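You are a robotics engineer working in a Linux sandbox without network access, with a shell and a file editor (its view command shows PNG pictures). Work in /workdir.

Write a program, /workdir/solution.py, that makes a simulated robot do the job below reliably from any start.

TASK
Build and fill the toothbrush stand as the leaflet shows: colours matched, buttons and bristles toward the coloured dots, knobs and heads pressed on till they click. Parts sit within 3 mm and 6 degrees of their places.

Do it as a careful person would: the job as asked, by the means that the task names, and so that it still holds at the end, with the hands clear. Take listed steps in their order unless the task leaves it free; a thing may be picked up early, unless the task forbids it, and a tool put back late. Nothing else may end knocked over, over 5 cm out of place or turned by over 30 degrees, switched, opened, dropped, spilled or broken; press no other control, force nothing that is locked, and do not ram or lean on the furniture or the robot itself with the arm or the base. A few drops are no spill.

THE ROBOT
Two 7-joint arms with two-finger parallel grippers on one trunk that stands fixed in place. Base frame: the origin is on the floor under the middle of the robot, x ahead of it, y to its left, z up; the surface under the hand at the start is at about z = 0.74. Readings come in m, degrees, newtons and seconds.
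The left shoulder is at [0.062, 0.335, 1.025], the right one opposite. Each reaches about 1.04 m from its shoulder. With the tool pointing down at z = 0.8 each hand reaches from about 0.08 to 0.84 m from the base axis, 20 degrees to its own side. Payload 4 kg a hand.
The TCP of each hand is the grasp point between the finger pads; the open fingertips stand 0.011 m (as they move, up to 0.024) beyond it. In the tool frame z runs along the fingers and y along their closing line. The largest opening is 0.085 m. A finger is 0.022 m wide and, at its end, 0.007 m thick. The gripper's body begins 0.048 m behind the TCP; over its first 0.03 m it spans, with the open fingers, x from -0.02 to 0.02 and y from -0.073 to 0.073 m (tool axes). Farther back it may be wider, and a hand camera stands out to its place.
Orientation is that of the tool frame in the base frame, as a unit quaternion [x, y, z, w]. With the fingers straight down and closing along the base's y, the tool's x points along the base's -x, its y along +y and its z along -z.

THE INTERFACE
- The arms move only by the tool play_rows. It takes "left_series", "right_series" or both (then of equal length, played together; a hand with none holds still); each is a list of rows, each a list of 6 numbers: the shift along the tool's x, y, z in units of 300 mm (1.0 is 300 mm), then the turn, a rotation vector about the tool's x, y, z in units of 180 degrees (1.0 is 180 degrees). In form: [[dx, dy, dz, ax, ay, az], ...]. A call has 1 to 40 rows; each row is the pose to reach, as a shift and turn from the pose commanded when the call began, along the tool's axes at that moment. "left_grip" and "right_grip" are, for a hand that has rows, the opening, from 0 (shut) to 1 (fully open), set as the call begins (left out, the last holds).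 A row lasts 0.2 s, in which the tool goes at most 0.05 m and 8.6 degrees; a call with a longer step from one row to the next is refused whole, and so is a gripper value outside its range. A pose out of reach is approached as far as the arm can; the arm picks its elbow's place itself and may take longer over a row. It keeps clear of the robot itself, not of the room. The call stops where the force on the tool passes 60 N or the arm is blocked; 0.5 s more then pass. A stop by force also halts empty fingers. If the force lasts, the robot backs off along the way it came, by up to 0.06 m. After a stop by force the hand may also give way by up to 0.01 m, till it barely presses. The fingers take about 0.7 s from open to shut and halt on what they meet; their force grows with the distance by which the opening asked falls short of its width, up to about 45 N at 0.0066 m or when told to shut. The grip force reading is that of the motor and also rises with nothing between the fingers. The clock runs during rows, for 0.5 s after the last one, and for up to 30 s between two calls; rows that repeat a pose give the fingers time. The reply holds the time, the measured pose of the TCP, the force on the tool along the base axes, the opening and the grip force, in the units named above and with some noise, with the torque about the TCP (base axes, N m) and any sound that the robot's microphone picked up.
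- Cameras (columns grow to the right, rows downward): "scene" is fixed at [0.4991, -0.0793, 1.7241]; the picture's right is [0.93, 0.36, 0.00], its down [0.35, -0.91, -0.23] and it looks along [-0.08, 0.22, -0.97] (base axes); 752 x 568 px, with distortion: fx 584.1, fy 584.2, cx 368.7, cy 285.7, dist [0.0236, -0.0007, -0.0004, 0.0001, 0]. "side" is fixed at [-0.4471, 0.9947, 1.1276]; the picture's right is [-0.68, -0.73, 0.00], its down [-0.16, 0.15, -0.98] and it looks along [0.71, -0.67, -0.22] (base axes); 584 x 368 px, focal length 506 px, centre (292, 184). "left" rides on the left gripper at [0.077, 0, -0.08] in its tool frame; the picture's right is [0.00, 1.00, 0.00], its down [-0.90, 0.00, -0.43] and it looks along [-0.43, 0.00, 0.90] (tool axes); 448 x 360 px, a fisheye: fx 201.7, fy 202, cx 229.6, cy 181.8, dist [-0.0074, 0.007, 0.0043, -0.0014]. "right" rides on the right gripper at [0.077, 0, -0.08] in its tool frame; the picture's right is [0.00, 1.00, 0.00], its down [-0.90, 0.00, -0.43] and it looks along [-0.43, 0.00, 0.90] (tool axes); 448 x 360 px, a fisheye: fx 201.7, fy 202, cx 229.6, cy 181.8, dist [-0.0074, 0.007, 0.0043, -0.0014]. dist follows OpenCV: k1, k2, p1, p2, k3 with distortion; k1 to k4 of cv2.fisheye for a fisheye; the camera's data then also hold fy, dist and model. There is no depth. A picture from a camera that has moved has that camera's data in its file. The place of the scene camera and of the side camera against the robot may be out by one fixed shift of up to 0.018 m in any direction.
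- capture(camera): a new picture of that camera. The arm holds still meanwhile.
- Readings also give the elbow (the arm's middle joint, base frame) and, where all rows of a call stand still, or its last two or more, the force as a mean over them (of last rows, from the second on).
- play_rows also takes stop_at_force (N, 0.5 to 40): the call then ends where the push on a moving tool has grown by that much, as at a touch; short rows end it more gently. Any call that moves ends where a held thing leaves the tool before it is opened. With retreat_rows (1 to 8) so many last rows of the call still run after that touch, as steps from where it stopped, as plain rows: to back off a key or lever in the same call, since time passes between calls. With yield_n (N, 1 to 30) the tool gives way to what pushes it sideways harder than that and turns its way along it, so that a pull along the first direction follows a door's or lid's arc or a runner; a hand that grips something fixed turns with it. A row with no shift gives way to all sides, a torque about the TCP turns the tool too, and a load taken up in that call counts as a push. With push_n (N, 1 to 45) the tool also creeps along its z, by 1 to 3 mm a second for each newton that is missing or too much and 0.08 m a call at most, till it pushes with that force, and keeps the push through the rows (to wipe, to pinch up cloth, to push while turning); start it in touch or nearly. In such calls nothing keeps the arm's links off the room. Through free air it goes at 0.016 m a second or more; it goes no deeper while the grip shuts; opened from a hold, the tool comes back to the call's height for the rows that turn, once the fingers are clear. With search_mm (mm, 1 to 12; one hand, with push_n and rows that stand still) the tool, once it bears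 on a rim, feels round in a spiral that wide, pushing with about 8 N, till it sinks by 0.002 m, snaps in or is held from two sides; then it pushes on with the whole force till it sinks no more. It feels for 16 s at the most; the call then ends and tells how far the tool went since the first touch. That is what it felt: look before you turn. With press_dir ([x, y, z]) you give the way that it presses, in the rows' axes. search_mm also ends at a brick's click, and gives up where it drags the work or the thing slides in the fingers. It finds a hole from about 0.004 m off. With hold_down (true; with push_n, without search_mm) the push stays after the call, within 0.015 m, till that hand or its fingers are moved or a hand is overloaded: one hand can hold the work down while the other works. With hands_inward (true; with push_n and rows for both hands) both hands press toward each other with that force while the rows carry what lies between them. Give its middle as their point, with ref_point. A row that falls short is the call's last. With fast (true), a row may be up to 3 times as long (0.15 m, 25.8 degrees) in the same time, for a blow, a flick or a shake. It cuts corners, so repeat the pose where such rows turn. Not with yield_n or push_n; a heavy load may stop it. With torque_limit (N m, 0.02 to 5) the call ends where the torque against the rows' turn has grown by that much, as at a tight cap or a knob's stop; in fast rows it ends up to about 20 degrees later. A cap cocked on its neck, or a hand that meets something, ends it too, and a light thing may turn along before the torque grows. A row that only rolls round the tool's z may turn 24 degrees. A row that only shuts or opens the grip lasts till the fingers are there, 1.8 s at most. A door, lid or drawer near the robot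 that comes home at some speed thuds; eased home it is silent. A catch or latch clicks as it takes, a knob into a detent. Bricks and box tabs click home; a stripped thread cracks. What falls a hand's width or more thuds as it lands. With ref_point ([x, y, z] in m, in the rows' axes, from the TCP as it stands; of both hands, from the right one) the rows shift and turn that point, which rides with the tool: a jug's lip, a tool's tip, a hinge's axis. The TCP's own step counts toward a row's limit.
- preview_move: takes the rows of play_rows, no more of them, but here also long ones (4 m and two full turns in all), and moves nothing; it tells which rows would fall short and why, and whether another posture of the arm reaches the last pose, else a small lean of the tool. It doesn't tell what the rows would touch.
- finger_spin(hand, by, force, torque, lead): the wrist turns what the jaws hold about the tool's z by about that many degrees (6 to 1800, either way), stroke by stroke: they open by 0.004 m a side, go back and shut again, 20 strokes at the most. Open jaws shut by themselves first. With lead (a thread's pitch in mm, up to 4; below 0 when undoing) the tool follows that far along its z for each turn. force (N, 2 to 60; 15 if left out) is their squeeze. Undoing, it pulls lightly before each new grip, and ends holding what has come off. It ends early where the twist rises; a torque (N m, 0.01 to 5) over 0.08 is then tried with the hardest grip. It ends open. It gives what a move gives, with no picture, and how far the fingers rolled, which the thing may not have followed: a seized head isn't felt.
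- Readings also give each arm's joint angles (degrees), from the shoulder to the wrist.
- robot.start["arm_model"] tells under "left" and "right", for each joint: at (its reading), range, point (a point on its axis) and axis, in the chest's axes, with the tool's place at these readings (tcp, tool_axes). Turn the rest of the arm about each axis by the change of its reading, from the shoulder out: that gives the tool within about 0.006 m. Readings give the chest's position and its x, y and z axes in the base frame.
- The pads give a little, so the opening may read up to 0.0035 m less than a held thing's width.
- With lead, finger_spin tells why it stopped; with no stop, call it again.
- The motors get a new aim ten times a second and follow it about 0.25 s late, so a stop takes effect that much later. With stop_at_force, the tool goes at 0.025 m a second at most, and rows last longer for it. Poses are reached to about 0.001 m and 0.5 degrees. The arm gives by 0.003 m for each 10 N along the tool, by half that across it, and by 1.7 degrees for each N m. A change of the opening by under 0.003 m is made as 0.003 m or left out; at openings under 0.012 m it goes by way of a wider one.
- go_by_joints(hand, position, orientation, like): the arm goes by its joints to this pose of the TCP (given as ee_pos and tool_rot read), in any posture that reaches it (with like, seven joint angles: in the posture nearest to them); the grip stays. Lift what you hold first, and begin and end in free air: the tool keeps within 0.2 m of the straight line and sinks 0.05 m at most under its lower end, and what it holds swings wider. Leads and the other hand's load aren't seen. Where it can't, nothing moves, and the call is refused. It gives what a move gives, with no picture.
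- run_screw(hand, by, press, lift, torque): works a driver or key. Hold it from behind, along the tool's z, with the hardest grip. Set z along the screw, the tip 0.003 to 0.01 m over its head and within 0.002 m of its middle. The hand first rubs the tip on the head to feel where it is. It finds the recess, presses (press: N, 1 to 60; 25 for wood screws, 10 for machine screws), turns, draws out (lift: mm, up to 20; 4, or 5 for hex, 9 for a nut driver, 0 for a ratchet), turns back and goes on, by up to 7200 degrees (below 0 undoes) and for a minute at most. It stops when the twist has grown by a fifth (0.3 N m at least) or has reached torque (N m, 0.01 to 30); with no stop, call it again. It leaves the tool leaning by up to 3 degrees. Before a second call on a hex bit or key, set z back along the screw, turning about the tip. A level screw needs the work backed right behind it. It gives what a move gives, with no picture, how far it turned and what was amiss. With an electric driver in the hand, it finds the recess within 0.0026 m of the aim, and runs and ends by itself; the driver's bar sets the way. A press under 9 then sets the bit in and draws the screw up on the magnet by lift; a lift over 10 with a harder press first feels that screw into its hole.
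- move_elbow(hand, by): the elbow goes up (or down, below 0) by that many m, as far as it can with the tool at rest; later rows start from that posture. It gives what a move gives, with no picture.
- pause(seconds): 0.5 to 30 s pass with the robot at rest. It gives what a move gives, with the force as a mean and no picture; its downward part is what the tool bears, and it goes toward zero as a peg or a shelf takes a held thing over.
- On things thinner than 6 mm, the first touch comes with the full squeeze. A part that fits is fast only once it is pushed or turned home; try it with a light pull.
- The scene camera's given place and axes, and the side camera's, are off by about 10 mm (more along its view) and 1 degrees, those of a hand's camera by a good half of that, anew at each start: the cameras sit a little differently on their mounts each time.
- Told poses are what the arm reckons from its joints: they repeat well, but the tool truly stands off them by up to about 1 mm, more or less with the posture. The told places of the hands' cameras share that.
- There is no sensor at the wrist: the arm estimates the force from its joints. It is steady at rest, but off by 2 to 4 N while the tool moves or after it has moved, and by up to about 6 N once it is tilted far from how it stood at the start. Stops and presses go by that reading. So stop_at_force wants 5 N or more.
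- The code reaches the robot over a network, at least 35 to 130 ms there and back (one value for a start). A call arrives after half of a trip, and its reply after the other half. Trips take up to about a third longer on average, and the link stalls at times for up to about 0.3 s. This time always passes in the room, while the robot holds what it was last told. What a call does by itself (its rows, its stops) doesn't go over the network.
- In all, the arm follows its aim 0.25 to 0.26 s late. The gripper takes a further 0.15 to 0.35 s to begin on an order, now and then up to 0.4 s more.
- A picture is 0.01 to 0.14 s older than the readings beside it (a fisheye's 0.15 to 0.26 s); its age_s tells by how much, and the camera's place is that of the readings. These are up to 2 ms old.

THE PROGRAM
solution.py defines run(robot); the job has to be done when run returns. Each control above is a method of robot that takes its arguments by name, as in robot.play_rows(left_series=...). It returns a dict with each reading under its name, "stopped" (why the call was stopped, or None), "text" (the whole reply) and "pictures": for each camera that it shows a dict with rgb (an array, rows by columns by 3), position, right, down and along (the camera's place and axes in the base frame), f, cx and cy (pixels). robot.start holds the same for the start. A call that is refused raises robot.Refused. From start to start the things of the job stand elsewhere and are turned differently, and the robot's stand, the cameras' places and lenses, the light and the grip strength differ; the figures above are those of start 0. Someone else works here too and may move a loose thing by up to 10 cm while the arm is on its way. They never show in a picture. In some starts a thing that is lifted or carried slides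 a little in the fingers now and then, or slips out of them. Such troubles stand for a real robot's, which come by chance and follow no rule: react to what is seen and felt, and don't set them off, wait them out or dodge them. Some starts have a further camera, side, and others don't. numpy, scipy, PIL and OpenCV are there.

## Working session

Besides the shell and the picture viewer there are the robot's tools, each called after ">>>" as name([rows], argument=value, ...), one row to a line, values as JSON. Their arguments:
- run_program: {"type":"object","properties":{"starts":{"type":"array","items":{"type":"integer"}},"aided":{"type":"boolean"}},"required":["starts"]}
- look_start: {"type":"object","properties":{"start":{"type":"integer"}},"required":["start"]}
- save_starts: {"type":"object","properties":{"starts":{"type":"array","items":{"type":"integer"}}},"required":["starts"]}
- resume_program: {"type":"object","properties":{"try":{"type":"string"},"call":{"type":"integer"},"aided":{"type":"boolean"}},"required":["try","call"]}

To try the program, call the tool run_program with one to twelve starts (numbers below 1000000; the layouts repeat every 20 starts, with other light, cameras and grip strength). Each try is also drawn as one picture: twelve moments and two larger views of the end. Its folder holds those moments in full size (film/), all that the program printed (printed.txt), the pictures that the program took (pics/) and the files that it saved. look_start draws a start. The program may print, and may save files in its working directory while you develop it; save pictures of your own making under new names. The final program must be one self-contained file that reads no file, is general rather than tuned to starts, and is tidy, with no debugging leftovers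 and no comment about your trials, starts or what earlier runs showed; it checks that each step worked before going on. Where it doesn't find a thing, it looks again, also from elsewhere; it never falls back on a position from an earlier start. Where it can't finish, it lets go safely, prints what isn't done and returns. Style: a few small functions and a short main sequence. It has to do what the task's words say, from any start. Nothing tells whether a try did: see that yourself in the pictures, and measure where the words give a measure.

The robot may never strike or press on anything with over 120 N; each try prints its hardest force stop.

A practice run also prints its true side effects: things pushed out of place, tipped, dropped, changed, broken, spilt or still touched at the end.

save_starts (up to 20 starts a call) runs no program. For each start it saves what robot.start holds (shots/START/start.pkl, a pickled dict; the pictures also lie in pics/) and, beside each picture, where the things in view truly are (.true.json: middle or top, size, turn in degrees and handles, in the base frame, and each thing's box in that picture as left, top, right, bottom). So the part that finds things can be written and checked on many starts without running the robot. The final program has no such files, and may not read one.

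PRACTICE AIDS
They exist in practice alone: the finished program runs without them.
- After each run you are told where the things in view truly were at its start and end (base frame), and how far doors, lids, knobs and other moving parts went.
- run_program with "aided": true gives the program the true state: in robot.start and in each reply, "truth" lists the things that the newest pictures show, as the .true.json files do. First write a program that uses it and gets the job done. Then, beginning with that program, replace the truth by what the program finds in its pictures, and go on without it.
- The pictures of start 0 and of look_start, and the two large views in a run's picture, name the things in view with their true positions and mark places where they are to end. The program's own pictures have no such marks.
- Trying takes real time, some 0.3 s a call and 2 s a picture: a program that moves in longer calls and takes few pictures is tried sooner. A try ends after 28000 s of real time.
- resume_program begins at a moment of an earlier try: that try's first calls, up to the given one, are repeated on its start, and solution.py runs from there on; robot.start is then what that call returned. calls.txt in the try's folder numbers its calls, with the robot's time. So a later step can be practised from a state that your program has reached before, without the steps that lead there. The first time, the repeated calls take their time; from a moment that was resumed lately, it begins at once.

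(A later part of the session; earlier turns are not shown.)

```bash
cd /workdir && cat src/g_job.py
```

```text
# ------------------------------------------------------------------ the job

PECKS = np.vstack([np.zeros((2, 3)), ring(1, 0, count=6)[:, :3], ring(2, 0, count=8)[:, :3]])


def relocate(bench, part, view):
    """Find the part anew: where it was, then nearby; it is forgotten where the picture shows it in neither."""
    spot = spot_of(part.pose)
    if tilt_of(part.pose):
        part.pose = bench.search(part, [view], spot, 0.14)
        return
    part.pose = likeliest(standing([view], part, grid(spot, 0.008, 0.002), part.pose))
    if part.pose is None:
        part.pose = likeliest(standing([view], part, bench.free_spots(part, spot, 0.14)))


def approach(bench, part, spare=None):
    """Bring a hand over the part, until a picture from there confirms where it is; returns the plan."""
    before = None
    for _ in range(9):
        if part.pose is None:
            bench.seek(part)
            before = None
        plan = bench.plan(part, part.pose, spare)
        if plan is None:
            raise Blocked("no hand can take it to its place")
        if before is not None and plan.arm is bench.active:
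            change = inv(before) @ part.pose
            if norm(spot_of(change)) < 0.012 and abs(wrap(yaw_of(change), part.kind.period)) < 15:
                return plan
        before = part.pose
        bench.call(plan.arm)
        bench.hover(plan.arm, part.pose @ plan.grip)
        plan.arm.grip(opening_for(part.kind))
        relocate(bench, part, plan.arm.look())
    raise Trouble("it is not where the pictures showed it")


def take(bench, part, plan):
    """Go down, see that the part stands between the fingers and grip it."""
    arm, hand = plan.arm, part.pose @ plan.grip
    arm.travel(raised(hand, arm.aim[2] - hand[2, 3]), bench.tops(), 0.02)
    if arm.feel(hand) > 0.003 and arm.feel(hand) > 0.003:
        raise Trouble("something is in the fingers' way")
    outline, slack = (part.fallen_outline, 0.009) if tilt_of(part.pose) else (part.outline, 0.003)
    pose, support = fit_pose([arm.look()], outline, part.pose, (1.5, 1.5, 0.1, 0.05, 0.05, 1), upright(spot_of(part.pose)))
    if support < 0.4:
        raise Trouble("it is not between the fingers")
    arm.grip(0.03 if part.name == "tube" and abs(plan.lean) < 90 else 0)
    if not arm.holds() or abs(arm.reading("width") - part.kind.width * MM) > slack:
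        raise Trouble("the fingers missed it")
    part.pose, part.hold, arm.clicked = pose, inv(arm.pose()) @ pose, False
    part.hold[1, 3] = inv(plan.grip)[1, 3]


def seen_in_hand(view, part):
    """The part's pose in the hand's frame, as the picture shows it; it may have slid or tilted between the pads."""
    def colour(poses):
        return 0.5 * part.likeness(view, poses) if part.colour else 0

    hold, pose = part.hold, view.hand @ part.hold
    pivot = view.hand @ rigid([0, 0, part.kind.depth * MM], Rotation.from_euler("y", np.arctan2(*-hold[[0, 2], 2])))
    tilts = np.arange(-15, 16, 1.5)
    rolls = tilts if part.name == "head" else [0]
    slides = np.array(list(itertools.product(np.arange(-3, 4, 1.5), [0], np.arange(-3, 22, 1.5), rolls, tilts, [0])))
    poses = np.tile(np.eye(4), (len(slides), 1, 1))
    poses[:, :3, :3], poses[:, :3, 3] = Rotation.from_rotvec(slides[:, 3:], degrees=True).as_matrix(), slides[:, :3] * MM
    poses = pivot @ poses @ inv(pivot) @ pose
    outline, doubts = part.outline(apply(inv(pose), view.eye) / MM), 0.01 * norm(slides * [3, 1, 1, 1, 1, 1], axis=1)
    merits = np.concatenate([agreement(view, outline, chunk) + colour(chunk) for chunk in chunks(poses)]) - 0.5 * doubts
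    # Each fit has a start, a share of the spread and a doubt that its merit has to outweigh.
    starts = [(pose, 0.25, 0), (pose, 1, 0.02)] + [(poses[k], 1, 0.12 + doubts[k]) for k in peaks(slides, merits, 4, 3)]
    spread = np.array([1, 0.5, 1.5, 1 if part.name == "head" else 0.2, 1, 4 if part.name == "handle" else 0.2])
    fits = [(*fit_pose([view], part.outline, start, share * spread, pivot), doubt) for start, share, doubt in starts]
    pose, support, _ = max(fits, key=lambda fit: fit[1] + colour(fit[0][None]) - fit[2])
    return inv(view.hand) @ pose if support > 0.4 else hold


def carry(bench, part, arm, pose):
    """Bring the held part to a little above a pose and see how it then sits in the hand; returns the picture."""
    arm.travel(raised(pose @ inv(part.hold), (part.kind.lead + 42) * MM), bench.tops(part), norm(spot_of(part.hold)),
               max(0.1, (part.kind.steps[0][0] + 15) * MM))
    view = arm.look()
    if not arm.holds():
        raise Trouble("it slipped out of the fingers")
    part.hold = seen_in_hand(view, part)
    return view


def insert(arm, part, pose, tight=False):
    """Lower the held part to a pose; where it is caught, lift it and try a little aside. Returns whether it got there."""
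    hand, gap = pose @ inv(part.hold), (part.kind.lead + 3) * MM
    for offset in PECKS:
        aside = upright(offset * MM) @ hand
        arm.go(arm.aim_for(raised(aside, gap + 0.004)))
        reached = arm.feel(raised(aside, -0.004), 0.0025) < 0.001
        if tight and reached:
            return False
        if tight:
            arm.press(20)
        gap = arm.pose()[2, 3] - hand[2, 3]
        if gap < part.kind.slack * MM or arm.clicked:
            return True
    return False


def set_down(bench, part, arm, pose):
    """Stand the held part at a pose on the table or in its rack."""
    carry(bench, part, arm, pose)
    insert(arm, part, pose)
    arm.grip(opening_for(part.kind))
    part.pose = pose


@contextmanager
def holding(bench, part, plan):
    """Take the part; where what is then done with it fails, it is set back or, if it has fallen, looked for."""
    arm = plan.arm
    part.tried.append(plan)
    take(bench, part, plan)
    try:
        yield
    except Trouble:
        if arm.holds():
            set_down(bench, part, arm, part.pose)
        else:
            part.pose = part.hold = None
            bench.look_round(part, arm, arm.aim[:3])
        raise
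    finally:
        part.hold = None


def make_way(bench, part):
    """Set the part, or else a neighbour that keeps the hands from it, down on a free place."""
    near = [other for other in bench.parts if other.pose is not None and not other.placed
            and norm(spot_of(other.pose) - spot_of(part.pose)) < 0.15 and (other is part or not other.kind.rack)]
    for other in sorted(near, key=lambda other: (other is not part, -other.kind.pinch)):
        place = bench.spare_place(other)
        if place is not None:
            plan, fallen = approach(bench, other, place), tilt_of(other.pose)
            with holding(bench, other, plan):
                set_down(bench, other, plan.arm, place @ upright(yaw=plan.turn))
            if fallen:
                bench.look_round(other, plan.arm, spot_of(place))
            return
    raise Trouble("there is no way to make room for the hands")


def seen_goal(bench, part, view):
    """The part's place; that of a post or a head is on the socket or the shaft as the picture shows it."""
    goal = bench.goal(part)
    if part.name == "post":
        pose, support = fit_pose([view], lambda eye: rectangle(8.35, 8.35, 10), goal, (1.5, 1.5, 0.02, 0.02, 0.02, 0.02))
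        goal = pose if support > 0.6 else goal
    if part.name == "head":
        handle = next(other for other in bench.named("handle") if other.colour == part.colour)
        pose, support = fit_pose([view], handle.body, handle.pose, (0.3, 0.3, 0.1, 1, 1, 0.1))
        goal[:2, 3] = apply(pose if support > 0.4 else handle.pose, 0.15 * UP)[:2]
    return goal


def put(bench, part, plan):
    """Carry the held part to its place and put it in."""
    arm, turn = plan.arm, upright(yaw=plan.turn)
    for _ in range(3):
        view = carry(bench, part, arm, bench.goal(part) @ turn)
        if not bench.follow_base(view, [part.bulk(view.hand @ part.hold)]):
            bench.follow_base(arm.look(), guess=bench.find_base(arm))
            continue
        goal = seen_goal(bench, part, view) @ turn
        if insert(arm, part, goal, part.loose):
            part.pose = goal
            return
    raise Trouble("it does not go in")


def click(part, plan):
    """Press a part home from above with the shut fingertips."""
    arm, hand = plan.arm, part.pose @ plan.grip
    arm.grip(opening_for(part.kind))
    arm.rise(arm.aim[2] + 0.045 - part.kind.depth * MM)
    arm.go(arm.aim_for(raised(hand, 0.05 - part.kind.depth * MM)))
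    arm.grip(0)
    arm.feel(hand, 0.0025)
    arm.press(55)


def inspect(bench, part, arm):
    """Let go of the part and measure how it stands, a handle from the front; it and its head may lean about its foot."""
    arm.grip(opening_for(part.kind))
    bench.hover(arm, part.pose @ upright([-0.03, 0, 0]) @ part.grip() if part.name == "handle" else hand_pose(arm.aim))
    view = arm.look()
    bench.follow_base(view, [part.bulk()])
    if part.name == "handle" and abs(wrap(yaw_of(face([view], part, part.pose)) - yaw_of(part.pose))) > 10:
        part.pose = face([view], part, part.pose)
    spread = (0.5, 0.5, 0.1, 1, 1, 4) if part.name in ("handle", "head") else (2, 2, 0.1, 0.05, 0.05, 4 if part.kind.period > 15 else 0.01)
    foot = raised(part.pose, -0.14 * (part.name == "head"))
    part.pose, support = fit_pose([view], part.outline, part.pose, spread, foot)
    if support < 0.4:
        raise Trouble("it is not seen in its place")


def sits(bench, part):
    """Whether the part is where the leaflet has it; its first tries have to be the more exact."""
    off = inv(bench.goal(part)) @ part.pose
    turn = abs(wrap(yaw_of(off), part.kind.period)) * (part.kind.period > 15)
    return not part.loose and norm(spot_of(off)[:2]) < 0.003 and abs(off[2, 3]) < 0.004 and turn < min(3 + 0.7 * len(part.tried), 5)


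def move(bench, part, plan):
    """Take the part and put it in its place."""
    arm = plan.arm
    with holding(bench, part, plan):
        put(bench, part, plan)
    if part.loose and not arm.clicked:
        click(part, plan)
    part.loose &= not arm.clicked
    part.placed = arm.clicked


def let_go(arm, part):
    """Open the hand; what it still holds is first lowered until it stands."""
    if arm.holds():
        hand = hand_pose(arm.aim)
        arm.feel(raised(hand, TABLE + (part.kind.pinch + part.kind.depth - 10) * MM - hand[2, 3]))
    arm.grip(max(opening_for(part.kind), arm.reading("width") + 0.012))


def install(bench, part):
    """Bring a part to its place, starting afresh where a step fails."""
    for _ in range(8):
        try:
            try:
                plan = approach(bench, part)
            except Blocked:
                make_way(bench, part)
                continue
            if not sits(bench, part):
                move(bench, part, plan)
            inspect(bench, part, plan.arm)
            part.placed |= sits(bench, part)
        except Trouble as trouble:
            print(f"{part}: {trouble}")
            let_go(bench.active, part)
        if part.placed:
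            return
    raise Trouble(f"the {part} does not get to its place")


def run(robot):
    bench = Bench(robot)
    try:
        bench.survey()
        for part in bench.parts:
            install(bench, part)
    except Trouble as trouble:
        print(f"Stopped: {trouble}. Not done: {', '.join(str(part) for part in bench.parts if not part.placed)}")
    bench.active.rise(HIGH)
```

```bash
cd /workdir && cat src/b_view.py src/c_base.py
```

```text
# ------------------------------------------------------------------ pictures

class View:
    """A hand camera's picture, with the pose of the camera and of the fingers."""

    def __init__(self, picture, mount, gains, hand, opening):
        self.rgb = picture["rgb"].astype(np.float32) * gains.astype(np.float32)
        axes = np.array([picture[k] for k in ("right", "down", "along")]).T
        self.told = rigid(picture["position"], Rotation.from_matrix(axes))
        self.focal = np.array([picture["f"], picture["fy"]], np.float32)
        self.centre = np.array([picture["cx"], picture["cy"]], np.float32)
        self.dist = np.array([*picture["dist"][::-1], 1], np.float32)
        self.hand, self.maps = hand, {}
        self.remount(mount)
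        rows, columns = np.indices(self.rgb.shape[:2])
        self.free = (rows > 3) & (np.hypot(columns - picture["cx"], rows - picture["cy"]) < 1.04 * picture["f"])
        boxes = [itertools.product((x0, x1), side * np.linspace(y0, y1, 4), np.linspace(z0, z1, 4))
                 for side in (-1, 1) for x0, x1, y0, y1, z0, z1 in hand_boxes(opening)[:4]]
        self.free = self.free_of([apply(hand, np.array(list(box)) * MM) for box in boxes])

    def remount(self, mount):
        """Correct the camera's told pose by a shift and a turn in its own axes."""
        pose = nudged(self.told, mount, self.told)
        self.eye, self.axes = spot_of(pose), pose[:3, :3]

    def project(self, points):
        q = (points - self.eye.astype(points.dtype)) @ self.axes.astype(points.dtype)
        off = np.hypot(q[..., 0], q[..., 1]) + 1e-9
        angle = np.arctan2(off, q[..., 2])
        return q[..., :2] * (angle * np.polyval(self.dist, angle * angle) / off)[..., None] * self.focal + self.centre

    def free_of(self, bodies):
        """The mask of the usable pixels that none of the bodies covers; each is given by points on it."""
        free = self.free.astype(np.uint8)
        for points in bodies:
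            cv2.fillConvexPoly(free, cv2.convexHull(self.project(points).round().astype(np.int32)), 0)
        return free

    def shows(self, pixels, bodies=()):
        free = self.free_of(bodies) if bodies else self.free
        return sample(free, pixels.reshape(len(pixels), -1, 2), cv2.INTER_NEAREST).reshape(pixels.shape[:-1])

    def map(self, name):
        """How strongly each pixel has a colour; for "white" only differences count."""
        if name not in self.maps:
            smooth = cv2.GaussianBlur(self.rgb, (0, 0), 0.6) + 4
            hue, saturation, _ = cv2.split(cv2.cvtColor(smooth, cv2.COLOR_RGB2HSV))
            if name == "white":
                self.maps[name] = 2.2 * np.log(np.maximum(smooth.min(2), 45)) - 3 * np.maximum(saturation, 0.12)
            else:
                middle, width, least = HUES[name]
                self.maps[name] = (np.clip(3 * (1 - abs(wrap(hue - middle)) / width), 0, 1)
                                   * np.clip(2 * saturation / least - 1, 0, 1))
        return self.maps[name]


def sample(image, pixels, how=cv2.INTER_LINEAR):
    return cv2.remap(image, pixels.astype(np.float32), None, how, borderMode=cv2.BORDER_REPLICATE)


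def white_balance(picture):
    """Channel gains that make the table grey."""
    pixels = picture["rgb"][20:200, 100:350].reshape(-1, 3).astype(float)
    grey = np.median(pixels[(np.ptp(pixels, axis=1) < 0.25 * pixels.max(1)) & (pixels.max(1) > 40)], axis=0)
    return grey.mean() / grey


def hand_boxes(opening):
    """The bulk of one half of the hand as boxes (x0, x1, y0, y1, z0, z1), in mm in the tool's frame."""
    gap = opening / MM / 2
    tip = np.interp(gap, [10, 19, 27.5, 35, 42.5], [24, 23, 20.5, 16.5, 11])
    wide = min(gap + 38, 74)
    return np.array([[-11, 11, gap, gap + 9, -13, tip], [-11, 11, gap, gap + 20, -13, -2], [-14, 14, gap, wide, -50, -12],
                     [-20, 20, 0, wide, -83, -48], [0, 101, 0, 25, -115, -78], [-56, 79, 0, 46, -330, -83]])


# Rough search. A probe is a colour, a point that has it and a point nearby that has not, in mm.

def contrast(view, probes, poses, round_=False):
    """How well the probes fit at each pose, and what share of them the picture shows.

    Those of a round thing are first turned until their x axis points away from the camera.
    """
    spots, axes = poses[:, :3, 3].astype(np.float32), poses[:, :3, :3].transpose(0, 2, 1).astype(np.float32)
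    if round_:
        axes[:, 1] = unit(np.cross(axes[:, 2], spots - view.eye))
        axes[:, 0] = np.cross(axes[:, 1], axes[:, 2])
    score, seen = 0, 0
    for colour in sorted({probe[0] for probe in probes}):
        pairs = np.array([probe[1:] for probe in probes if probe[0] == colour], np.float32) * MM
        inner, outer = (view.project(spots[:, None] + pairs[:, k] @ axes) for k in (0, 1))
        shown = view.shows(inner) & view.shows(outer)
        step = sample(view.map(colour), inner) - sample(view.map(colour), outer)
        score, seen = score + (np.clip(step, -0.5, 1) * shown).sum(1), seen + shown.sum(1)
    return score / len(probes), seen / len(probes)


def rate(views, probes, spots, stance=STANDING, round_=True):
    """The probes' mean fit over the pictures that show them, for a thing that has this stance at each spot."""
    if not len(spots):
        return np.zeros(0)
    poses = np.tile(stance, (len(spots), 1, 1))
    poses[:, :3, 3] += spots
    score, seen = np.hstack([np.sum([contrast(view, probes, chunk, round_) for view in views], 0) for chunk in chunks(poses)])
    return score / (np.maximum(seen, 0.8) + 0.1 * (len(views) - 1))


def peaks(spots, scores, count, apart):
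    """The indices of the best spots, best first."""
    scores, found = scores.copy(), []
    for _ in range(count):
        found.append(scores.argmax())
        scores[norm(spots - spots[found[-1]], axis=1) < apart] = -1
    return found


def best_poses(views, probes, spots, stances=(STANDING,), round_=True):
    """Up to four poses at which the probes fit well, the best first."""
    if not len(spots):
        return []
    scores = np.array([rate(views, probes, spots, stance, round_) for stance in stances])
    return [upright(spots[k]) @ stances[scores[:, k].argmax()] for k in peaks(spots, scores.max(0), 4, 0.007)
            if scores[:, k].max() > max(0.27, 0.7 * scores.max())]


def disc_probes(colour, inner, outer, height, count=8):
    return [(colour, (inner * np.cos(a), inner * np.sin(a), height), (outer * np.cos(a), outer * np.sin(a), height))
            for a in np.arange(count) * 2 * np.pi / count]


def rod_probes(colour, inner, outer, *heights):
    return [(colour, (0, side * inner, h), (0, side * outer, h)) for h in heights for side in (-1, 1)]


def end_probes(colour, inner, outer, height):
    """Probes across the far rim of a top or, with radii below zero, the near rim of a foot."""
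    return [(colour, (x * inner, y * inner, height), (x * outer, y * outer, height))
            for x, y in ((0.8, -0.6), (1, 0), (0.8, 0.6))]


# Fine fit. An outline is an array of rows (point, tangent), in mm.

def ring(radius, height, middle=(0, 0), facing=0, span=360, count=24):
    a = np.radians(facing + span * ((np.arange(count) + 0.5) / count - 0.5))
    c, s = np.cos(a), np.sin(a)
    return np.column_stack([middle[0] + radius * c, middle[1] + radius * s, height + 0 * a, -s, c, 0 * a])


def arc(eye, radius, height, count=8):
    """The half of a ring toward the eye or, with a radius below zero, away from it."""
    return ring(radius, height, facing=bearing(eye), span=140, count=count)


def badge(x, height, radius, facing=0, span=360, count=10):
    """A ring that stands upright across the x axis."""
    return ring(radius, x, (0, height), facing, span, count)[:, [2, 0, 1, 5, 3, 4]]


def line(start, end, count=8):
    start, end = np.array(start, float), np.array(end, float)
    share = np.linspace(0.12, 0.88, count)[:, None]
    return np.hstack([start + share * (end - start), np.tile(unit(end - start), (count, 1))])


def rectangle(half_x, half_y, height, count=6):
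    corners = [(x * half_x, y * half_y, height) for x, y in ((1, 1), (-1, 1), (-1, -1), (1, -1))]
    return np.vstack([line(corners[k - 1], corners[k], count) for k in range(4)])


def flanks(eye, *profile):
    """The two sides of a round shaft with this profile of (radius, height) pairs, as seen from eye."""
    rows = []
    for low, high in zip(profile, profile[1:]):
        spread = np.degrees(np.arccos(min(1, low[0] / np.hypot(*eye[:2]))))
        for side in (upright(yaw=bearing(eye) + a) for a in (-spread, spread)):
            rows.append(line(*(apply(side, np.array([r, 0, h])) for r, h in (low, high)), 4))
    return np.vstack(rows)


def posed(outline, pose):
    return apply(pose, outline[:, :3] * MM), outline[:, 3:] @ pose[:3, :3].T


def find_edges(view, points, tangents, reach):
    """For each point the nearest strong edge across the tangent: its pixel, normal, weight and visibility."""
    pixels = view.project(points)
    normals = unit(view.project(points + 1e-4 * tangents) - pixels) @ [[0, 1], [-1, 0]]
    steps = np.arange(-reach - 1, reach + 1.01, 0.25)
    profile = sample(view.rgb, pixels[:, None] + steps[:, None] * normals[:, None], cv2.INTER_CUBIC)
    slope = norm(profile[:, 6:] - profile[:, :-6], axis=2) / (profile.mean((1, 2))[:, None] + 40)
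    before, here, after = slope[:, :-2], slope[:, 1:-1], slope[:, 2:]
    steps = steps[4:-4]
    merit = here * (here >= before) * (here >= after) * np.exp(-0.5 * (steps / reach) ** 2)
    best = np.arange(len(points)), merit.argmax(1)
    shift = steps[best[1]] + 0.125 * (before[best] - after[best]) / (before[best] - 2 * here[best] + after[best] - 1e-9)
    weights = np.clip(merit[best] / 0.15 - 0.3, 0, 1)
    return pixels + np.clip(shift, -reach, reach)[:, None] * normals, normals, weights, view.shows(pixels)


def fit_edges(views, model, guess, spread, reaches=(3, 2, 1.5)):
    """Move a model onto the pictures' edges. model(view, x) gives points and tangents.

    spread tells how far each parameter may be from its guess. Returns the parameters and the
    share of the visible outline that then lies on an edge.
    """
    guess, spread = np.array(guess, float), np.array(spread, float)
    x = guess

    def misses(x):
        return np.concatenate([((v.project(model(v, x)[0]) - pixels) * normals).sum(1)
                               for v, (pixels, normals, _, _) in zip(views, found)])

    def residuals(x, scale):
        robust = scale * np.arctan(misses(x) * weights * shown / scale)
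        return np.r_[robust, 0.4 * (x - guess) / spread]

    for reach in reaches:
        found = [find_edges(v, *model(v, x), reach) for v in views]
        weights, shown = (np.concatenate([f[k] for f in found]) for k in (2, 3))
        x = least_squares(residuals, x, x_scale=spread, max_nfev=8, args=(0.35 * reach,)).x
    return x, ((abs(misses(x)) < 0.9) * weights * shown).sum() / max(shown.sum(), 0.4 * len(shown))


def fit_pose(views, outline, guess, spread, pivot=None, reaches=(3, 2, 1.5)):
    """Fit the pose of outline(eye); spread is in mm and degrees, in the axes of the pivot."""
    pivot = guess if pivot is None else pivot
    lines = {view: outline(apply(inv(guess), view.eye) / MM) for view in views}
    x, support = fit_edges(views, lambda view, x: posed(lines[view], nudged(guess, x, pivot)), np.zeros(6),
                           np.multiply(spread, [MM, MM, MM, 1, 1, 1]), reaches)
    return nudged(guess, x, pivot), support


def agreement(view, outline, poses):
    """How well an outline lies on a picture's edges at each of these poses."""
    points, tangents = (rows @ poses[:, :3, :3].transpose(0, 2, 1) for rows in (outline[:, :3] * MM, outline[:, 3:]))
    pixels = view.project(points + poses[:, None, :3, 3])
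    normals = unit(view.project(points + poses[:, None, :3, 3] + 1e-4 * tangents) - pixels) @ [[0, 1], [-1, 0]]
    inner, outer = (sample(view.rgb, pixels + side * normals) for side in (-0.8, 0.8))
    return (np.tanh(6 * norm(inner - outer, axis=2) / ((inner + outer).mean(2) + 80)) * view.shows(pixels)).mean(1)


# ------------------------------------------------------------------ the base and the leaflet
# The base's frame, in mm: origin in the middle of its top, x toward the back, y along it.

BASE_HEIGHT = 0.018
STATIONS = (-78, -26, 26, 78)
POST_SITES = (128, -128)
FRONT_X, DOT_X, BACK_X = -30.6, 8, 36
FRONT_POCKETS = {"beaker": (85, 26.25), "timer": (-80, 15.9), "tube": (0, 15.1)}
BASE_TOP = grid([0, 0, 0], (66, 148), 10) * MM
DOTS = np.array([[DOT_X, y, 0, 0, 0, 0] for y in STATIONS])
BASE_MARKS = np.vstack([ring(5.6, 0.9, (DOT_X, y), count=16) for y in STATIONS]
                       + [ring(radius, 0, (FRONT_X, y)) for y, radius in FRONT_POCKETS.values()]
                       + [rectangle(66.5, 149, 0, 10) + [0.6, 0, 0, 0, 0, 0]]
                       + [ring(19.9, 0, (BACK_X, y)) for y in STATIONS])


def row_pose(dots):
    """A pose in the middle of a row of dots, with its y along them and toward the left."""
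    along = np.linalg.svd(dots - dots.mean(0))[2][0]
    return upright(dots.mean(0), wrap(bearing(along) - 90, 180))


def dot_rows(view, middle, half, step):
    """What may be the row of four dots in the wood, as one picture shows it; the likeliest first."""
    def misfit(row):
        dots = spots[row]
        ideal = apply(row_pose(dots), np.outer(STATIONS, [0, MM, 0]))
        return norm(dots - ideal, axis=1).max() + 0.012 * (1 - scores[row].min())

    spots = grid([*middle[:2], TABLE + BASE_HEIGHT], half, step)
    scores = rate([view], disc_probes("wood", 9, 0, 0, 6) + disc_probes("wood", 18, 2, 0, 6), spots)
    holes = sorted(peaks(spots, scores, 14, 0.02), key=lambda k: spots[k, 1])
    rows = sorted(map(list, itertools.combinations(holes, 4)), key=misfit)
    return [spots[row] for row in rows[:4] if misfit(row) < 0.013]


def base_in(view, middle):
    """The base's rough pose, where a picture shows its dots and its edges round that spot; else None."""
    for dots in dot_rows(view, middle, (0.25, 0.35), 0.003):
        base = row_pose(dots) @ upright([-DOT_X * MM, 0, 0])
        if fit_pose([view], lambda eye: BASE_MARKS, base, (3, 3, 4, 0.5, 0.5, 2))[1] > 0.5:
            return base
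    return None


def read_stations(views, base):
    """Each colour's place along the base."""
    dots = apply(base, DOTS[:, :3] * MM)
    scores = {colour: rate(views, disc_probes(colour, 2, 9, 0), dots) for colour in COLOURS}
    order = max(itertools.permutations(COLOURS), key=lambda order: sum(scores[c][k] for k, c in enumerate(order)))
    return dict(zip(order, STATIONS))


def calibrate(views, base):
    """Solve the camera's mount and the base's pose from several pictures of the bare base; None if they disagree."""
    def model(view, x, outline):
        view.remount(x[:6])
        return posed(outline, upright(x[6:9], x[9]))

    def misses(x):
        return np.ravel([view.project(model(view, x, DOTS)[0]) - pixels for view, pixels in seen])

    seen = [(view, view.project(dots)) for view in views for dots in dot_rows(view, spot_of(base), (0.07, 0.12), 0.001)[:1]]
    if len(seen) < 4:
        return None
    guess = np.r_[np.zeros(6), spot_of(base), yaw_of(base)]
    spread = np.array([0.005] * 3 + [0.6] * 3 + [0.01, 0.01, 0.005, 2])
    x = least_squares(lambda x: np.r_[misses(x), (x - guess) / spread], guess, loss="soft_l1", x_scale=spread).x
    x, support = fit_edges([view for view, _ in seen], lambda view, x: model(view, x, BASE_MARKS), x, spread)
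    for view in views:
        view.remount(x[:6])
    return (x[:6], upright(x[6:9], x[9])) if support > 0.5 else None


def on_leaflet(share, y):
    """The point of the leaning leaflet at that share of its height, in mm from the middle of its foot."""
    return 159 * share, y, 6 + 256 * share


def find_leaflet(views, base):
    """The pose of the leaflet's foot, or None where none stands behind the base."""
    probes = [("white", on_leaflet(0.05, y), (-16, y, 0)) for y in np.linspace(-190, 190, 6)]
    probes += [("white", on_leaflet(share, 198 * side), on_leaflet(share, 226 * side))
               for share in (0.1, 0.3, 0.5, 0.7) for side in (-1, 1)]
    spots = grid([*spot_of(base)[:2] + [0.27, 0], TABLE], (0.15, 0.35), 0.01)
    poses = best_poses(views, probes, spots, [upright(yaw=yaw) for yaw in range(-40, 41, 4)], False)
    edges = np.vstack([line(on_leaflet(0, -210), on_leaflet(0, 210), 16)]
                      + [line(on_leaflet(0, y), on_leaflet(0.7, y)) for y in (-210, 210)])
    return fit_pose(views, lambda eye: edges, poses[0], (8, 8, 1, 1, 2, 3), reaches=(6, 3))[0] if poses else None
```

```bash
cd /workdir && cat dev.py && cat solution.py && cat wrap.py && cat lg && cat ed.py build.py && ls runs | tail -20
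```

```text
"""Development wrapper: logs calls, fits and pictures of main.py"""
import sys,pickle,time,traceback,numpy as np
import main as M
np.set_printoptions(suppress=True,precision=1,linewidth=220)
LOG=[];VIEWS=[];EV=[];STATE={'clock':0,'n':0,'truth':None}
def log(*a): LOG.append('%4d %4.0f '%(STATE['n'],STATE['clock'])+' '.join(str(x) for x in a))
def ps(p):
    if p is None: return 'None'
    t=M.Rotation.from_matrix(p[:3,:3]).as_euler('ZYX',degrees=True); return f'{p[:3,3]*1e3}{t}'
def vid(v): return getattr(v,'id',-1)
class Proxy:
    def __init__(s,r): s._r=r; s.start=r.start; s.Refused=r.Refused
    def __getattr__(s,n):
        f=getattr(s._r,n)
        def g(**k):
            try: r=f(**k)
            except s.Refused as e: log('REFUSED',n,e); raise
            STATE['n']+=1; STATE['clock']=r.get('clock',STATE['clock'])
            if n=='capture': STATE['pic']=dict(r['pictures'][k['camera']]); STATE['truth']=r.get('truth')
            else:
                h='left' if 'left_series' in k or k.get('hand')=='left' else 'right' if 'right_series' in k or k.get('hand')=='right' else None
                ex=[x[:110] for x in r['text'].split('\n') if not x.startswith(('left_','right_','chest','clock','head pan')) and 'joints allow' not in x]
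                ex=[x.replace('the force on the tool changed by as much as was asked','TOUCH').split('; the comm')[0] for x in ex]
                if h: log('   ',h[0],n[:4],{a:(round(b,3) if np.isscalar(b) else '') for a,b in k.items() if not a.endswith('series') and a not in('hand','position','orientation','like')} or '',np.array(r[h+'_ee_pos'])*1e3,'F',np.array(r[h+'_wrist_force']),'w%.1f g%.0f'%(r[h+'_width']*1e3,r[h+'_grasp_force']),'q3467',np.array(r[h+'_joint angles'])[[2,3,5,6]].round(),ex or '')
                elif ex: log('    pause',ex)
            return r
        return g
def hook(owner,name,after,before=None):
    if not hasattr(owner,name): return
    f=getattr(owner,name)
    def g(*a,**k):
        if before: before(*a,**k)
        try: r=f(*a,**k)
        except M.Trouble as e:
            if not getattr(e,'seen',0): e.seen=1; log('TROUBLE in',name,e); NOTES.append('%s@%d:%s'%(STATE.get('part'),STATE['n'],e))
            raise
        if after: after(r,*a,**k)
        return r
    setattr(owner,name,g)
NOTES=[]
def onlook(v,arm): v.id=len(VIEWS); VIEWS.append((arm.side,STATE['pic'],arm.gains,v.hand,arm.reading('width'),STATE['truth'])); log('  view',v.id,arm.side)
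def onfit(r,views,outline,guess,spread,pivot=None,**k):
    fr=sys._getframe(2)
    if 'share' in fr.f_locals and fr.f_locals.get('doubt',0)>.1: return
    nm=str(getattr(outline,'__self__','marks'))+'.'+outline.__name__
    piv=guess if pivot is None else pivot; d=M.inv(piv)@r[0]@M.inv(guess)@piv
    EV.append((nm,[vid(v) for v in views],guess,r[0],r[1],sys._getframe(2).f_code.co_name))
    log('  fit',sys._getframe(2).f_code.co_name,nm,[vid(v) for v in views],'sup %.2f'%r[1],'d',d[:3,3]*1e3,M.Rotation.from_matrix(d[:3,:3]).as_rotvec(degrees=True),'->',r[0][:3,3]*1e3,'%.1f'%M.yaw_of(r[0]))
def onplan(r,b,part,source,goal=None):
    if r is None: log('  plan',part,None)
    else: log('  plan',part,r.arm.side,'grip',r.arm.aim_for(source@r.grip)[3:5].round(),'key',r.yaw,r.lean,'turn %.0f'%r.turn,'tilt',M.tilt_of(source),'>',goal is not None and (M.tilt_of(goal),(goal[:3,3]*1e3).round()))#)
def oninstall(b,part,*a): STATE['part']=str(part); log('=====',part,ps(part.pose))
def onbench(r,b,*a): STATE['bench']=b
hook(M.Arm,'look',onlook); hook(M,'fit_pose',onfit); hook(M.Bench,'plan',onplan); hook(M,'install',None,oninstall); hook(M.Bench,'__init__',onbench)
hook(M,'calibrate',lambda r,*a:r and log('calib',r[0][:3]*1e3,r[0][3:],ps(r[1])))
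def oninsert(r,*a):
    k=(STATE['n']-STATE['n0'])//2
    if STATE['feels']>1: NOTES.append('%s@%d:%dpecks'%(STATE.get('part'),STATE['n'],STATE['feels']))
hook(M,'insert',oninsert,lambda *a:STATE.update(n0=STATE['n'],feels=0))
hook(M.Arm,'feel',lambda r,*a:(STATE.update(feels=STATE.get('feels',0)+1),log('  gap %.1f'%(r*1e3))))
BASES={}
hook(M,'calibrate',lambda r,*a:r and BASES.update({('left','right')[len(BASES)%2]:r[1]}))
def onhand(r,view,part):
    hold=part.hold
    d=r@M.inv(hold); piv=M.upright([0,0,part.kind.depth*1e-3]); d=M.inv(piv)@d@piv; a=M.Rotation.from_matrix(d[:3,:3]).as_rotvec(degrees=True)
    log('  inhand',d[:3,3]*1e3,a); EV.append((str(part)+'.outline',[vid(view)],view.hand@hold,view.hand@r,1,'inhand'))
    if M.norm(d[:3,3])>.003 or M.norm(a[:2])>3: NOTES.append('%s@%d:slid'%(part,STATE['n']))
hook(M,'seen_in_hand',onhand)
for n in ('approach','take','put','click','inspect','move','relocate','seen_in_hand','hover','make_way','set_down'): hook(M,n,None)
hook(M,'set_down',lambda r,b,part,*a:NOTES.append('%s@%d:setdown'%(part,STATE['n'])))
hook(M.Bench,'search',lambda r,b,part,*a:(log('  search',part,ps(r)),NOTES.append('found%s'%(None if r is None else '%s/%d'%((r[:3,3]*1e3).round().astype(int),M.tilt_of(r))))))
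DROPS=[]
def dropping():
    """practice only: let chosen parts fall on the way, to exercise the recovery"""
    carry=M.carry; rng=np.random.default_rng(int(1e4*abs(STATE['seed'])))
    def c(bench,part,arm,pose):
        if part.name in DROPS and len(part.tried)==1 and not getattr(part,'dropped',0) and rng.random()<DROPS[0]:
            part.dropped=1; go=arm.go
            def cut(*w):
                arm.go=go; k=rng.integers(1,len(w)); go(*w[:k]); arm.grip(arm.reading('width')+.006); arm.grip(0); raise M.Trouble('DROP')
            arm.go=cut
        return carry(bench,part,arm,pose)
    M.carry=c
def run(robot):
    STATE['seed']=robot.start['left_ee_pos'][0]
    if DROPS: dropping()
    t=time.process_time()
    try: M.run(Proxy(robot))
    except Exception: log(traceback.format_exc()); print(traceback.format_exc()[-600:])
    open('log.txt','w').write('\n'.join(LOG)+'\n')
    b=STATE['bench']
    pickle.dump(dict(views=VIEWS,ev=EV,mounts={a.side:a.mount for a in b.arms},bases=BASES,parts=[(p.name,p.colour,p.pose,p.placed) for p in b.parts]),open('dev.pkl','wb'))
    print('cpu %.0f clock %.0f placed %d'%(time.process_time()-t,STATE['clock'],sum(p.placed for p in b.parts)),'; '.join(NOTES)[:900])
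def tight():
    """practice only: prefer the grips for tight places"""
    for n in M.TIGHT_GRIPS:
        a=M.KINDS[n].grips; M.KINDS[n]=M.KINDS[n]._replace(grips=M.TIGHT_GRIPS[n]); M.TIGHT_GRIPS[n]=tuple(a)
def toppling(names):
    """practice only: lay parts down before they are installed, to exercise the recovery"""
    install,hands=M.install,M.Part.hands; done=set()
    def lay(b,part,tilt,rng):
        spots=M.grid([.44,0,b.base[2,3]-M.BASE_HEIGHT],(.16,.44),.02); tree=M.cKDTree(b.tops(part)[:,:2]); n=0
        for s in rng.permutation(spots):
            place=M.upright(s)@part.stance(tilt,rng.uniform(0,360))
            if tree.query(part.bulk(place)[:,:2])[0].min()<.03: continue
            n+=1
            if n>25: return log('CANNOT LAY')
            k=len(LOG); ok=b.plan(part,part.pose,place); del LOG[k:]
            if ok: break
        plan=M.approach(b,part,place)
        with M.holding(b,part,plan): M.set_down(b,part,plan.arm,place@M.upright(yaw=plan.turn))
        NOTES[-1:]=['LAID %s %s/%d'%(part,(place[:3,3]*1e3).round().astype(int),tilt)]; log(NOTES[-1])
        b.look_round(part,plan.arm,place[:3,3]); return True
    def inst(b,part):
        rng=np.random.default_rng(STATE['n']+int(1e4*abs(STATE['seed'])))
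        if part.name in names and part.name not in done:
            done.add(part.name); STATE['part']=str(part)
            try:
                M.Part.hands=lambda s,p,f:hands(s,p,True)
                try: ok=lay(b,part,90,rng)
                finally: M.Part.hands=hands
                if ok and part.pose is not None and M.tilt_of(part.pose) and rng.random()<.5: lay(b,part,180 if part.name in('cup','knob') else 90,rng)
            except M.Trouble as e: log('LAYING',e); M.let_go(b.active,part)
            part.tried=[]
        try: install(b,part)
        except M.Trouble:
            if part.name not in('beaker','timer','tube','head','knob'): raise
    M.install=inst
import sys; sys.path.insert(0,'/workdir')
import dev
dev.toppling(['cup','post','knob','handle','head','beaker','timer','tube'])
run=dev.run
import sys; sys.path.insert(0,'/workdir')
from dev import run
#!/bin/bash
# lg RUN FROM TO [all]
awk -v a=$2 -v b=$3 '$1>=a && $1<=b' runs/$1/log.txt | if [ -z "$4" ]; then grep -v '^ *[0-9]* *[0-9]*     [lr] play  ' | grep -v 'fit locate'; else cat; fi | sed 's/  */ /g' | cut -c1-210
def sub(f,a,b):
    f='src/'+f; s=open(f).read(); assert s.count(a)==1,(f,a,s.count(a)); open(f,'w').write(s.replace(a,b))
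def between(f,a,b,new):
    f='src/'+f; s=open(f).read(); i=s.index(a); j=s.index(b,i) if b else len(s); open(f,'w').write(s[:i]+new+s[j:])
import glob
open('main.py','w').write(''.join(open(f).read() for f in sorted(glob.glob('src/*.py'))).rstrip('\n')+'\n')
023_start22
023_start23
023_start29
023_start31
023_start33
023_start35
023_start37
024_start22
025_start20
025_start31
026_start24
026_start25
026_start26
026_start27
027_start28
027_start30
027_start32
027_start34
028_start28
028_start30
```

```bash
cd /workdir && cat runs/028_start28/printed.txt | cut -c1-300 | head -40; echo; cat runs/028_start30/printed.txt | cut -c1-300 | head -30; grep -n "=====\|TROUBLE\|LAID\|CANNOT" runs/028_start30/log.txt | cut -c1-170
```

```text
red cup: no hand can take it to its place
red cup: no hand can take it to its place
knob: no hand can take it to its place
knob: the fingers missed it
knob: it is not seen in its place
knob: no hand can take it to its place
knob: it is not between the fingers
timer: the right hand did not arrive: out of reach
timer: the right hand did not arrive: out of reach
cpu 88 clock 2234 placed 19 LAID red cup [329 439 759]/90; found[351 443 759]/90; found[330 442 759]/90; red cup@125:no hand can take it to its place; red cup@126:no hand can take it to its place; found[353 444 759]/90; red cup@130:no hand can take it to its place; red cup@131:no hand can take it to

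red cup: no hand can take it to its place
red cup: it is not between the fingers
post: the left hand did not arrive: out of reach
post: the left hand did not arrive: out of reach
post: the left hand did not arrive: out of reach
post: the left hand did not arrive: out of reach
post: the left hand did not arrive: out of reach
post: the left hand did not arrive: out of reach
post: the left hand did not arrive: out of reach
post: the left hand did not arrive: out of reach
Stopped: the post does not get to its place. Not done: post, post, rail, knob, knob, red handle, green handle, blue handle, purple handle, red head, green head, blue head, purple head, beaker, timer, tube
cpu 38 clock 707 placed 4 LAID red cup [333 309 760]/90; found[337 308 758]/90; red cup@119:no hand can take it to its place; found[323 324 760]/90; found[350 291 759]/90; red cup@129:no hand can take it to its place; red cup@130:no hand can take it to its place; found[349 290 759]/90; red cup@144:s
165: 108  151 LAID red cup [333 309 760]/90
188: 119  170 ===== red cup [336.8 308.4 757.5][-48.7  89.8   3.7]
190: 119  170 TROUBLE in approach no hand can take it to its place
227: 129  189 TROUBLE in approach no hand can take it to its place
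230: 130  190 TROUBLE in approach no hand can take it to its place
300: 159  243 TROUBLE in approach no hand can take it to its place
362: 187  295 TROUBLE in approach no hand can take it to its place
421: 216  346 TROUBLE in approach no hand can take it to its place
454: 225  361 TROUBLE in take it is not between the fingers
457: 226  363 TROUBLE in approach no hand can take it to its place
575: 280  462 ===== green cup [386.2 206.3 741.4][-0.  0.  0.]
607: 300  495 ===== blue cup [645.2 344.1 741.4][-0.  0.  0.]
640: 322  535 ===== purple cup [ 582.6 -129.3  741.4][-0. -0.  0.]
715: 365  620 LAID post [405 360 753]/90
798: 390  670 TROUBLE in set_down the left hand did not arrive: out of reach
810: 397  682 ===== post [399.3 357.1 756. ][ 45.1  89.5 162.8]
812: 397  682 TROUBLE in approach no hand can take it to its place
818: 399  690 TROUBLE in approach the left hand did not arrive: out of reach
821: 400  691 TROUBLE in approach no hand can take it to its place
826: 401  692 TROUBLE in approach the left hand did not arrive: out of reach
829: 402  694 TROUBLE in approach no hand can take it to its place
834: 403  695 TROUBLE in approach the left hand did not arrive: out of reach
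837: 404  696 TROUBLE in approach no hand can take it to its place
842: 405  697 TROUBLE in approach the left hand did not arrive: out of reach
845: 406  698 TROUBLE in approach no hand can take it to its place
850: 407  699 TROUBLE in approach the left hand did not arrive: out of reach
853: 408  700 TROUBLE in approach no hand can take it to its place
858: 409  701 TROUBLE in approach the left hand did not arrive: out of reach
861: 410  702 TROUBLE in approach no hand can take it to its place
866: 411  703 TROUBLE in approach the left hand did not arrive: out of reach
869: 412  704 TROUBLE in approach no hand can take it to its place
874: 413  705 TROUBLE in approach the left hand did not arrive: out of reach
876: 414  706 TROUBLE in install the post does not get to its place
```

```bash
cd /workdir && ./lg 028_start30 345 402 all | cut -c1-200 | grep -v 'fit fallen' | head -90
```

```text
 345 581 r play [ 502.1 -76.9 1060. ] F [ 0.7 -0.9 0.8] w56.7 g0 q3467 [-11. 67. 85. 42.] 
 346 585 r go_b [ 380.1 -400.3 1099.8] F [ 0.4 -0.1 0.3] w56.7 g0 q3467 [ 1. 94. 83. 123.] 
 347 590 l play [ 419. 99. 1000.8] F [-0.3 0.3 0.6] w56.4 g0 q3467 [ 1. 72. 95. -17.] 
 348 595 l play [ 456.8 -201.6 901.2] F [-2.4 0.2 -0.1] w56.4 g0 q3467 [ 2. 94. 36. -72.] 
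 349 596 l play {'left_grip': 0.4} [ 456.8 -201.6 901.3] F [-2.4 0.2 -0.1] w34.3 g0 q3467 [ 2. 94. 36. -71.] 
 351 597 view 75 left
 351 597 fit standing post.body [75] sup 0.31 d [ 0.8 2.7 -0. ] [-0. -0. -0.] -> [ 452. -211.2 745.2] -0.0
 351 597 fit standing post.outline [75] sup 0.57 d [ 2.8 -0.5 0. ] [0. 0. 3.8] -> [ 453. -208.5 745.2] 83.8
 351 597 fit standing post.outline [75] sup 0.56 d [ 0. -0.6 0. ] [-0. -0. 2.1] -> [ 453.1 -208. 745.3] 173.9
 351 597 fit standing post.body [75] sup 0.41 d [ 1.4 -2.2 0. ] [ 0. 0. -0.] -> [ 452.6 -208.1 745.2] -0.0
 351 597 fit standing post.outline [75] sup 0.60 d [ 0.1 -0.4 0. ] [0. 0. 3.9] -> [ 453. -208.1 745.3] 83.9
 351 597 fit standing post.outline [75] sup 0.63 d [ 0.4 -0.9 -0. ] [0. 0. 5.6] -> [ 454. -207.8 745.2] 89.5
 351 597 fit standing post.body [75] sup 0.24 d [ 0.1 -2.2 0. ] [ 0. -0. -0.] -> [ 457.3 -204.1 745.2] -0.0
 351 597 fit standing post.outline [75] sup 0.43 d [-1.9 -1.1 0. ] [ 0. 0. -8.8] -> [ 455.9 -205.8 745.3] 11.2
 351 597 fit standing post.outline [75] sup 0.46 d [-1.2 1.3 0. ] [-0. -0. -4.8] -> [ 454.8 -207.1 745.3] 94.4
 351 597 fit standing post.body [75] sup 0.42 d [-1.5 0.3 -0. ] [ 0. -0. 0.] -> [ 455.7 -209.6 745.2] 0.0
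 351 597 fit standing post.outline [75] sup 0.46 d [-0.6 2.6 0. ] [ 0. -0. -3.4] -> [ 454.8 -207.2 745.2] 4.6
 351 597 fit standing post.outline [75] sup 0.58 d [-0.5 0.6 -0. ] [ 0. 0. -1.7] -> [ 454.3 -207.7 745.2] 90.9
 351 597 fit standing post.body [75] sup 0.44 d [-0.7 -0.4 0. ] [-0. -0. 0.] -> [ 455.6 -208.6 745.2] 91.3
 351 597 fit standing post.outline [75] sup 0.47 d [1.6 0.5 0. ] [-0. -0. -4.6] -> [ 454.8 -207.1 745.3] 94.7
 351 597 fit standing post.outline [75] sup 0.59 d [ 0.6 0.5 -0. ] [ 0. -0. -1.9] -> [ 454.3 -207.7 745.2] -179.2
 351 597 plan post left grip [270. -45.] key -180 -45 turn 180 tilt 0 > (90, array([405., 360., 753.]))
 352 599 l play [ 455.2 -201. 900.6] F [0. 1.2 0.4] w34.3 g0 q3467 [ 2. 93. 37. -71.] 
 353 603 l play {'stop_at_force': 7} [ 454.8 -202. 818.9] F [-1.3 1.4 0.2] w34.3 g0 q3467 [ -4. 94. 32. -55.] 
 353 603 gap 0.3
 355 604 view 76 left
 355 604 fit take post.outline [76] sup 0.48 d [ 0.2 1. -0.1] [0. 0. 0.4] -> [ 454.2 -206.8 745.1] 89.9
 356 605 l play {'left_grip': 0.0} [ 454.8 -202.1 819.4] F [-1.4 1.4 0.4] w22.1 g38 q3467 [ -4. 95. 32. -55.] 
 357 609 l play [403.6 79.6 957.5] F [-1.5 -1.2 -0.3] w22.1 g38 q3467 [ 28. 97. 64. -102.] 
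 358 612 l play [365.6 295.6 809.5] F [-1.3 -2. 0.3] w22.1 g38 q3467 [ 37. 137. 23. -153.] 
 360 614 view 77 left
 360 614 fit seen_in_hand post.outline [77] sup 0.52 d [-0.6 -0.1 -0.4] [ 0. -0.4 -0. ] -> [405. 358.3 803.8] 45.1
 360 614 fit seen_in_hand post.outline [77] sup 0.73 d [-2.2 -0.3 1.1] [ 0.1 -1.2 -0. ] -> [405.6 359.7 801.2] 53.3
 360 614 inhand [-0.8 -0.3 2.3] [ 0.1 -1.2 -0.1]
 361 614 l play [365.5 294.7 777. ] F [-0.5 -3.7 -0.5] w22.1 g38 q3467 [ 40. 137. 15. -155.] 
 362 616 l play {'stop_at_force': 7} [365.2 295.1 764.9] F [-0.6 -1.3 0.4] w22.1 g37 q3467 [ 42. 137. 12. -153.] ['stopped in row 8 (left hand): TOUCH']
 362 616 gap 9.2
 363 617 l play [364.1 296. 768.8] F [-0.5 -2.6 -0.4] w22.1 g38 q3467 [ 42. 137. 13. -153.] 
 364 619 l play {'stop_at_force': 7} [365.2 296. 764.5] F [-2. -3.6 1. ] w22.1 g38 q3467 [ 42. 137. 12. -153.] ['stopped in row 4 (left hand): TOUCH']
 364 619 gap 8.8
 365 620 l play {'left_grip': 0.4} [365.3 296. 764.6] F [-1.1 -3.9 2.3] w33.5 g0 q3467 [ 42. 137. 12. -152.] 
 365 620 LAID post [405 360 753]/90
 366 622 l play [ 365.5 296. 1059.9] F [-1.1 -2.7 -0.3] w33.5 g0 q3467 [ 44. 120. 76. -122.] 
 367 624 l play {'left_grip': 1.0} [ 366.3 295.9 1060.1] F [ 0.2 -1.6 0.3] w85.3 g0 q3467 [ 44. 120. 76. -122.] 
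 368 627 l play [ 372.3 273.9 1059.8] F [-0.7 1.3 -1.2] w84.8 g0 q3467 [ 45. 121. 82. -50.] 
 369 630 l play [ 377.3 253.2 1059.8] F [-1. 0.8 -0.2] w85.3 g0 q3467 [ 63. 102. 101. 33.] 
 371 631 view 78 left
 372 636 l play [ 515.6 369.3 1060.3] F [-2.2 -0.2 0.6] w85.3 g0 q3467 [ 99. 80. 92. -32.] 
 374 637 view 79 left
 375 642 l play [ 359.3 458.9 1060.2] F [ 0.7 -0.3 0.9] w85.3 g0 q3467 [110. 103. 76. -94.] 
 377 643 view 80 left
 377 643 fit standing post.body [80, 79, 78] sup 0.25 d [ 2.4 -2.2 -1.6] [0. 0. 0.] -> [389.8 315.4 743.4] 0.0
 377 643 fit standing post.outline [80, 79, 78] sup 0.30 d [-0. -0.1 0.2] [-0. 0. 0.1] -> [389.8 315.3 743.6] 24.1
 377 643 fit standing post.outline [80, 79, 78] sup 0.28 d [-0.1 0. -0.1] [0. 0. 1.4] -> [389.8 315.2 743.6] 113.5
 377 643 fit standing post.body [79, 80, 78] sup 0.21 d [ 0.2 4.1 -3.7] [-0. -0. 0.] -> [503.6 357.7 741.3] 0.0
 377 643 fit standing post.outline [79, 80, 78] sup 0.15 d [ 1. -3.3 1.7] [ 0. -0. 0.1] -> [506.9 356.9 743. ] 60.1
 377 643 fit standing post.outline [79, 80, 78] sup 0.17 d [-1.7 -0.8 -2.5] [ 0. -0. 1.8] -> [508.7 356.5 740.5] 141.9
 377 643 fit standing post.body [78, 79, 80] sup 0.23 d [-2.1 -0.9 0.3] [ 0. -0. 0.] -> [381.2 384.7 745.3] 0.0
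 377 643 fit standing post.outline [78, 79, 80] sup 0.13 d [-0.8 -0.3 -1.2] [ 0. -0. 2.8] -> [381.4 383.8 744.1] 78.8
 377 643 fit standing post.outline [78, 79, 80] sup 0.14 d [-0.2 -0.1 0.1] [0. 0. 0.5] -> [381.4 383.7 744.2] 83.3
 377 643 fit standing post.body [78, 79, 80] sup 0.15 d [ 2.2 -1.7 1.7] [ 0. 0. -0.] -> [385.5 375.9 746.7] -0.0
 377 643 fit standing post.outline [78, 79, 80] sup 0.12 d [-0.9 0. 1.9] [-0. -0. -1.1] -> [384.7 375.5 748.6] 22.9
 377 643 fit standing post.outline [78, 79, 80] sup 0.10 d [-0. 0.6 0.1] [-0. 0. 1.8] -> [384.1 375.3 748.7] 112.7
 377 643 search post [401.7 361.9 756.3][ 63.3 88.3 -179.4]
 377 643 plan post left grip [ 63. -27.] key -180 65 turn 0 tilt 90 > (90, array([ 289., -206., 753.]))
 378 648 l play [364.7 378.7 980. ] F [0.8 0.2 1.3] w84.8 g0 q3467 [ 99. 106. 84. -27.] 
 379 653 l play [369.2 299.7 900.8] F [-1.4 -0.8 -0.1] w84.8 g0 q3467 [ 90. 131. 90. 19.] 
 380 654 l play {'left_grip': 0.4} [368.3 299.5 900.3] F [-1.4 -2.3 -0.7] w34.1 g0 q3467 [ 90. 131. 90. 18.] 
 382 655 view 81 left
 382 655 fit standing post.body [81] sup 0.44 d [0.7 0.9 0.7] [-0. 0. 0.] -> [358.4 278.7 745.6] 0.0
 382 655 fit standing post.outline [81] sup 0.48 d [ 1. 0.5 -1.1] [-0. -0. 0.4] -> [359. 279.7 744.6] 36.4
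 382 655 fit standing post.outline [81] sup 0.47 d [ 0.1 0.1 -0.3] [-0. -0. -3.7] -> [359. 279.9 744.3] 36.8
 382 655 fit standing post.body [81] sup 0.30 d [0.3 0.5 1.2] [-0. 0. -0.] -> [362.1 286.3 746.2] -0.0
 382 655 fit standing post.outline [81] sup 0.31 d [ 0.8 0.2 -0.7] [ 0. -0. -4.6] -> [362.5 287. 745.5] 39.4
 382 655 fit standing post.outline [81] sup 0.32 d [ 0.4 0.1 -0.7] [-0. -0. -4.6] -> [362.7 287.4 744.9] 38.9
 382 655 fit standing post.body [81] sup 0.46 d [0.8 2.3 5.2] [-0. -0. -0.] -> [354.5 272.2 750.1] -0.0
 382 655 fit standing post.outline [81] sup 0.43 d [-0.8 -0.4 1.6] [-0. -0. -0.1] -> [354.1 271.4 751.7] 35.9
 382 655 fit standing post.outline [81] sup 0.47 d [-0.2 -0.1 0.4] [-0. -0. 0.1] -> [354. 271.2 752.1] 35.9
 382 655 fit standing post.body [81] sup 0.12 d [-0.4 0.6 -0.3] [-0. -0. 0.] -> [310.2 222.5 750.8] 0.0
 382 655 fit standing post.outline [81] sup 0.30 d [ 0.3 -0.2 -0.4] [-0. -0. 1.2] -> [310.5 222.4 750.4] 21.2
 382 655 fit standing post.outline [81] sup 0.28 d [-0.1 0.2 -0.8] [-0. -0. 2.5] -> [310.4 222.2 749.6] 111.7
 382 655 search post [399. 356.8 756. ][ 45. 89.5 162.2]
 382 655 plan post left grip [ 63. -25.] key -180 65 turn 0 tilt 90 > (90, array([ 289., -206., 753.]))
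 383 657 l play [366.6 294.2 900.6] F [-1.2 -1.4 1.1] w34.1 g0 q3467 [ 89. 131. 89. 18.] 
 384 660 l play {'stop_at_force': 7} [366.4 294.8 836. ] F [-0.4 0.8 1. ] w34.1 g0 q3467 [ 99. 136. 85. 9.] 
 385 663 l play {'stop_at_force': 7} [366.2 294.6 770.9] F [-0.6 -1.4 2.2] w34.1 g0 q3467 [110. 138. 84. 0.] 
 385 663 gap -0.6
 387 664 view 82 left
 387 664 fit take post.fallen_outline [82] sup 0.60 d [ 0.2 0.2 -0.1] [ 0. -0. -0.5] -> [399.3 357.1 756. ] 45.1
 388 666 l play {'left_grip': 0.0} [366.5 294.6 771.3] F [-0.5 -1.2 1.9] w22.1 g38 q3467 [110. 138. 84. 0.] 
```

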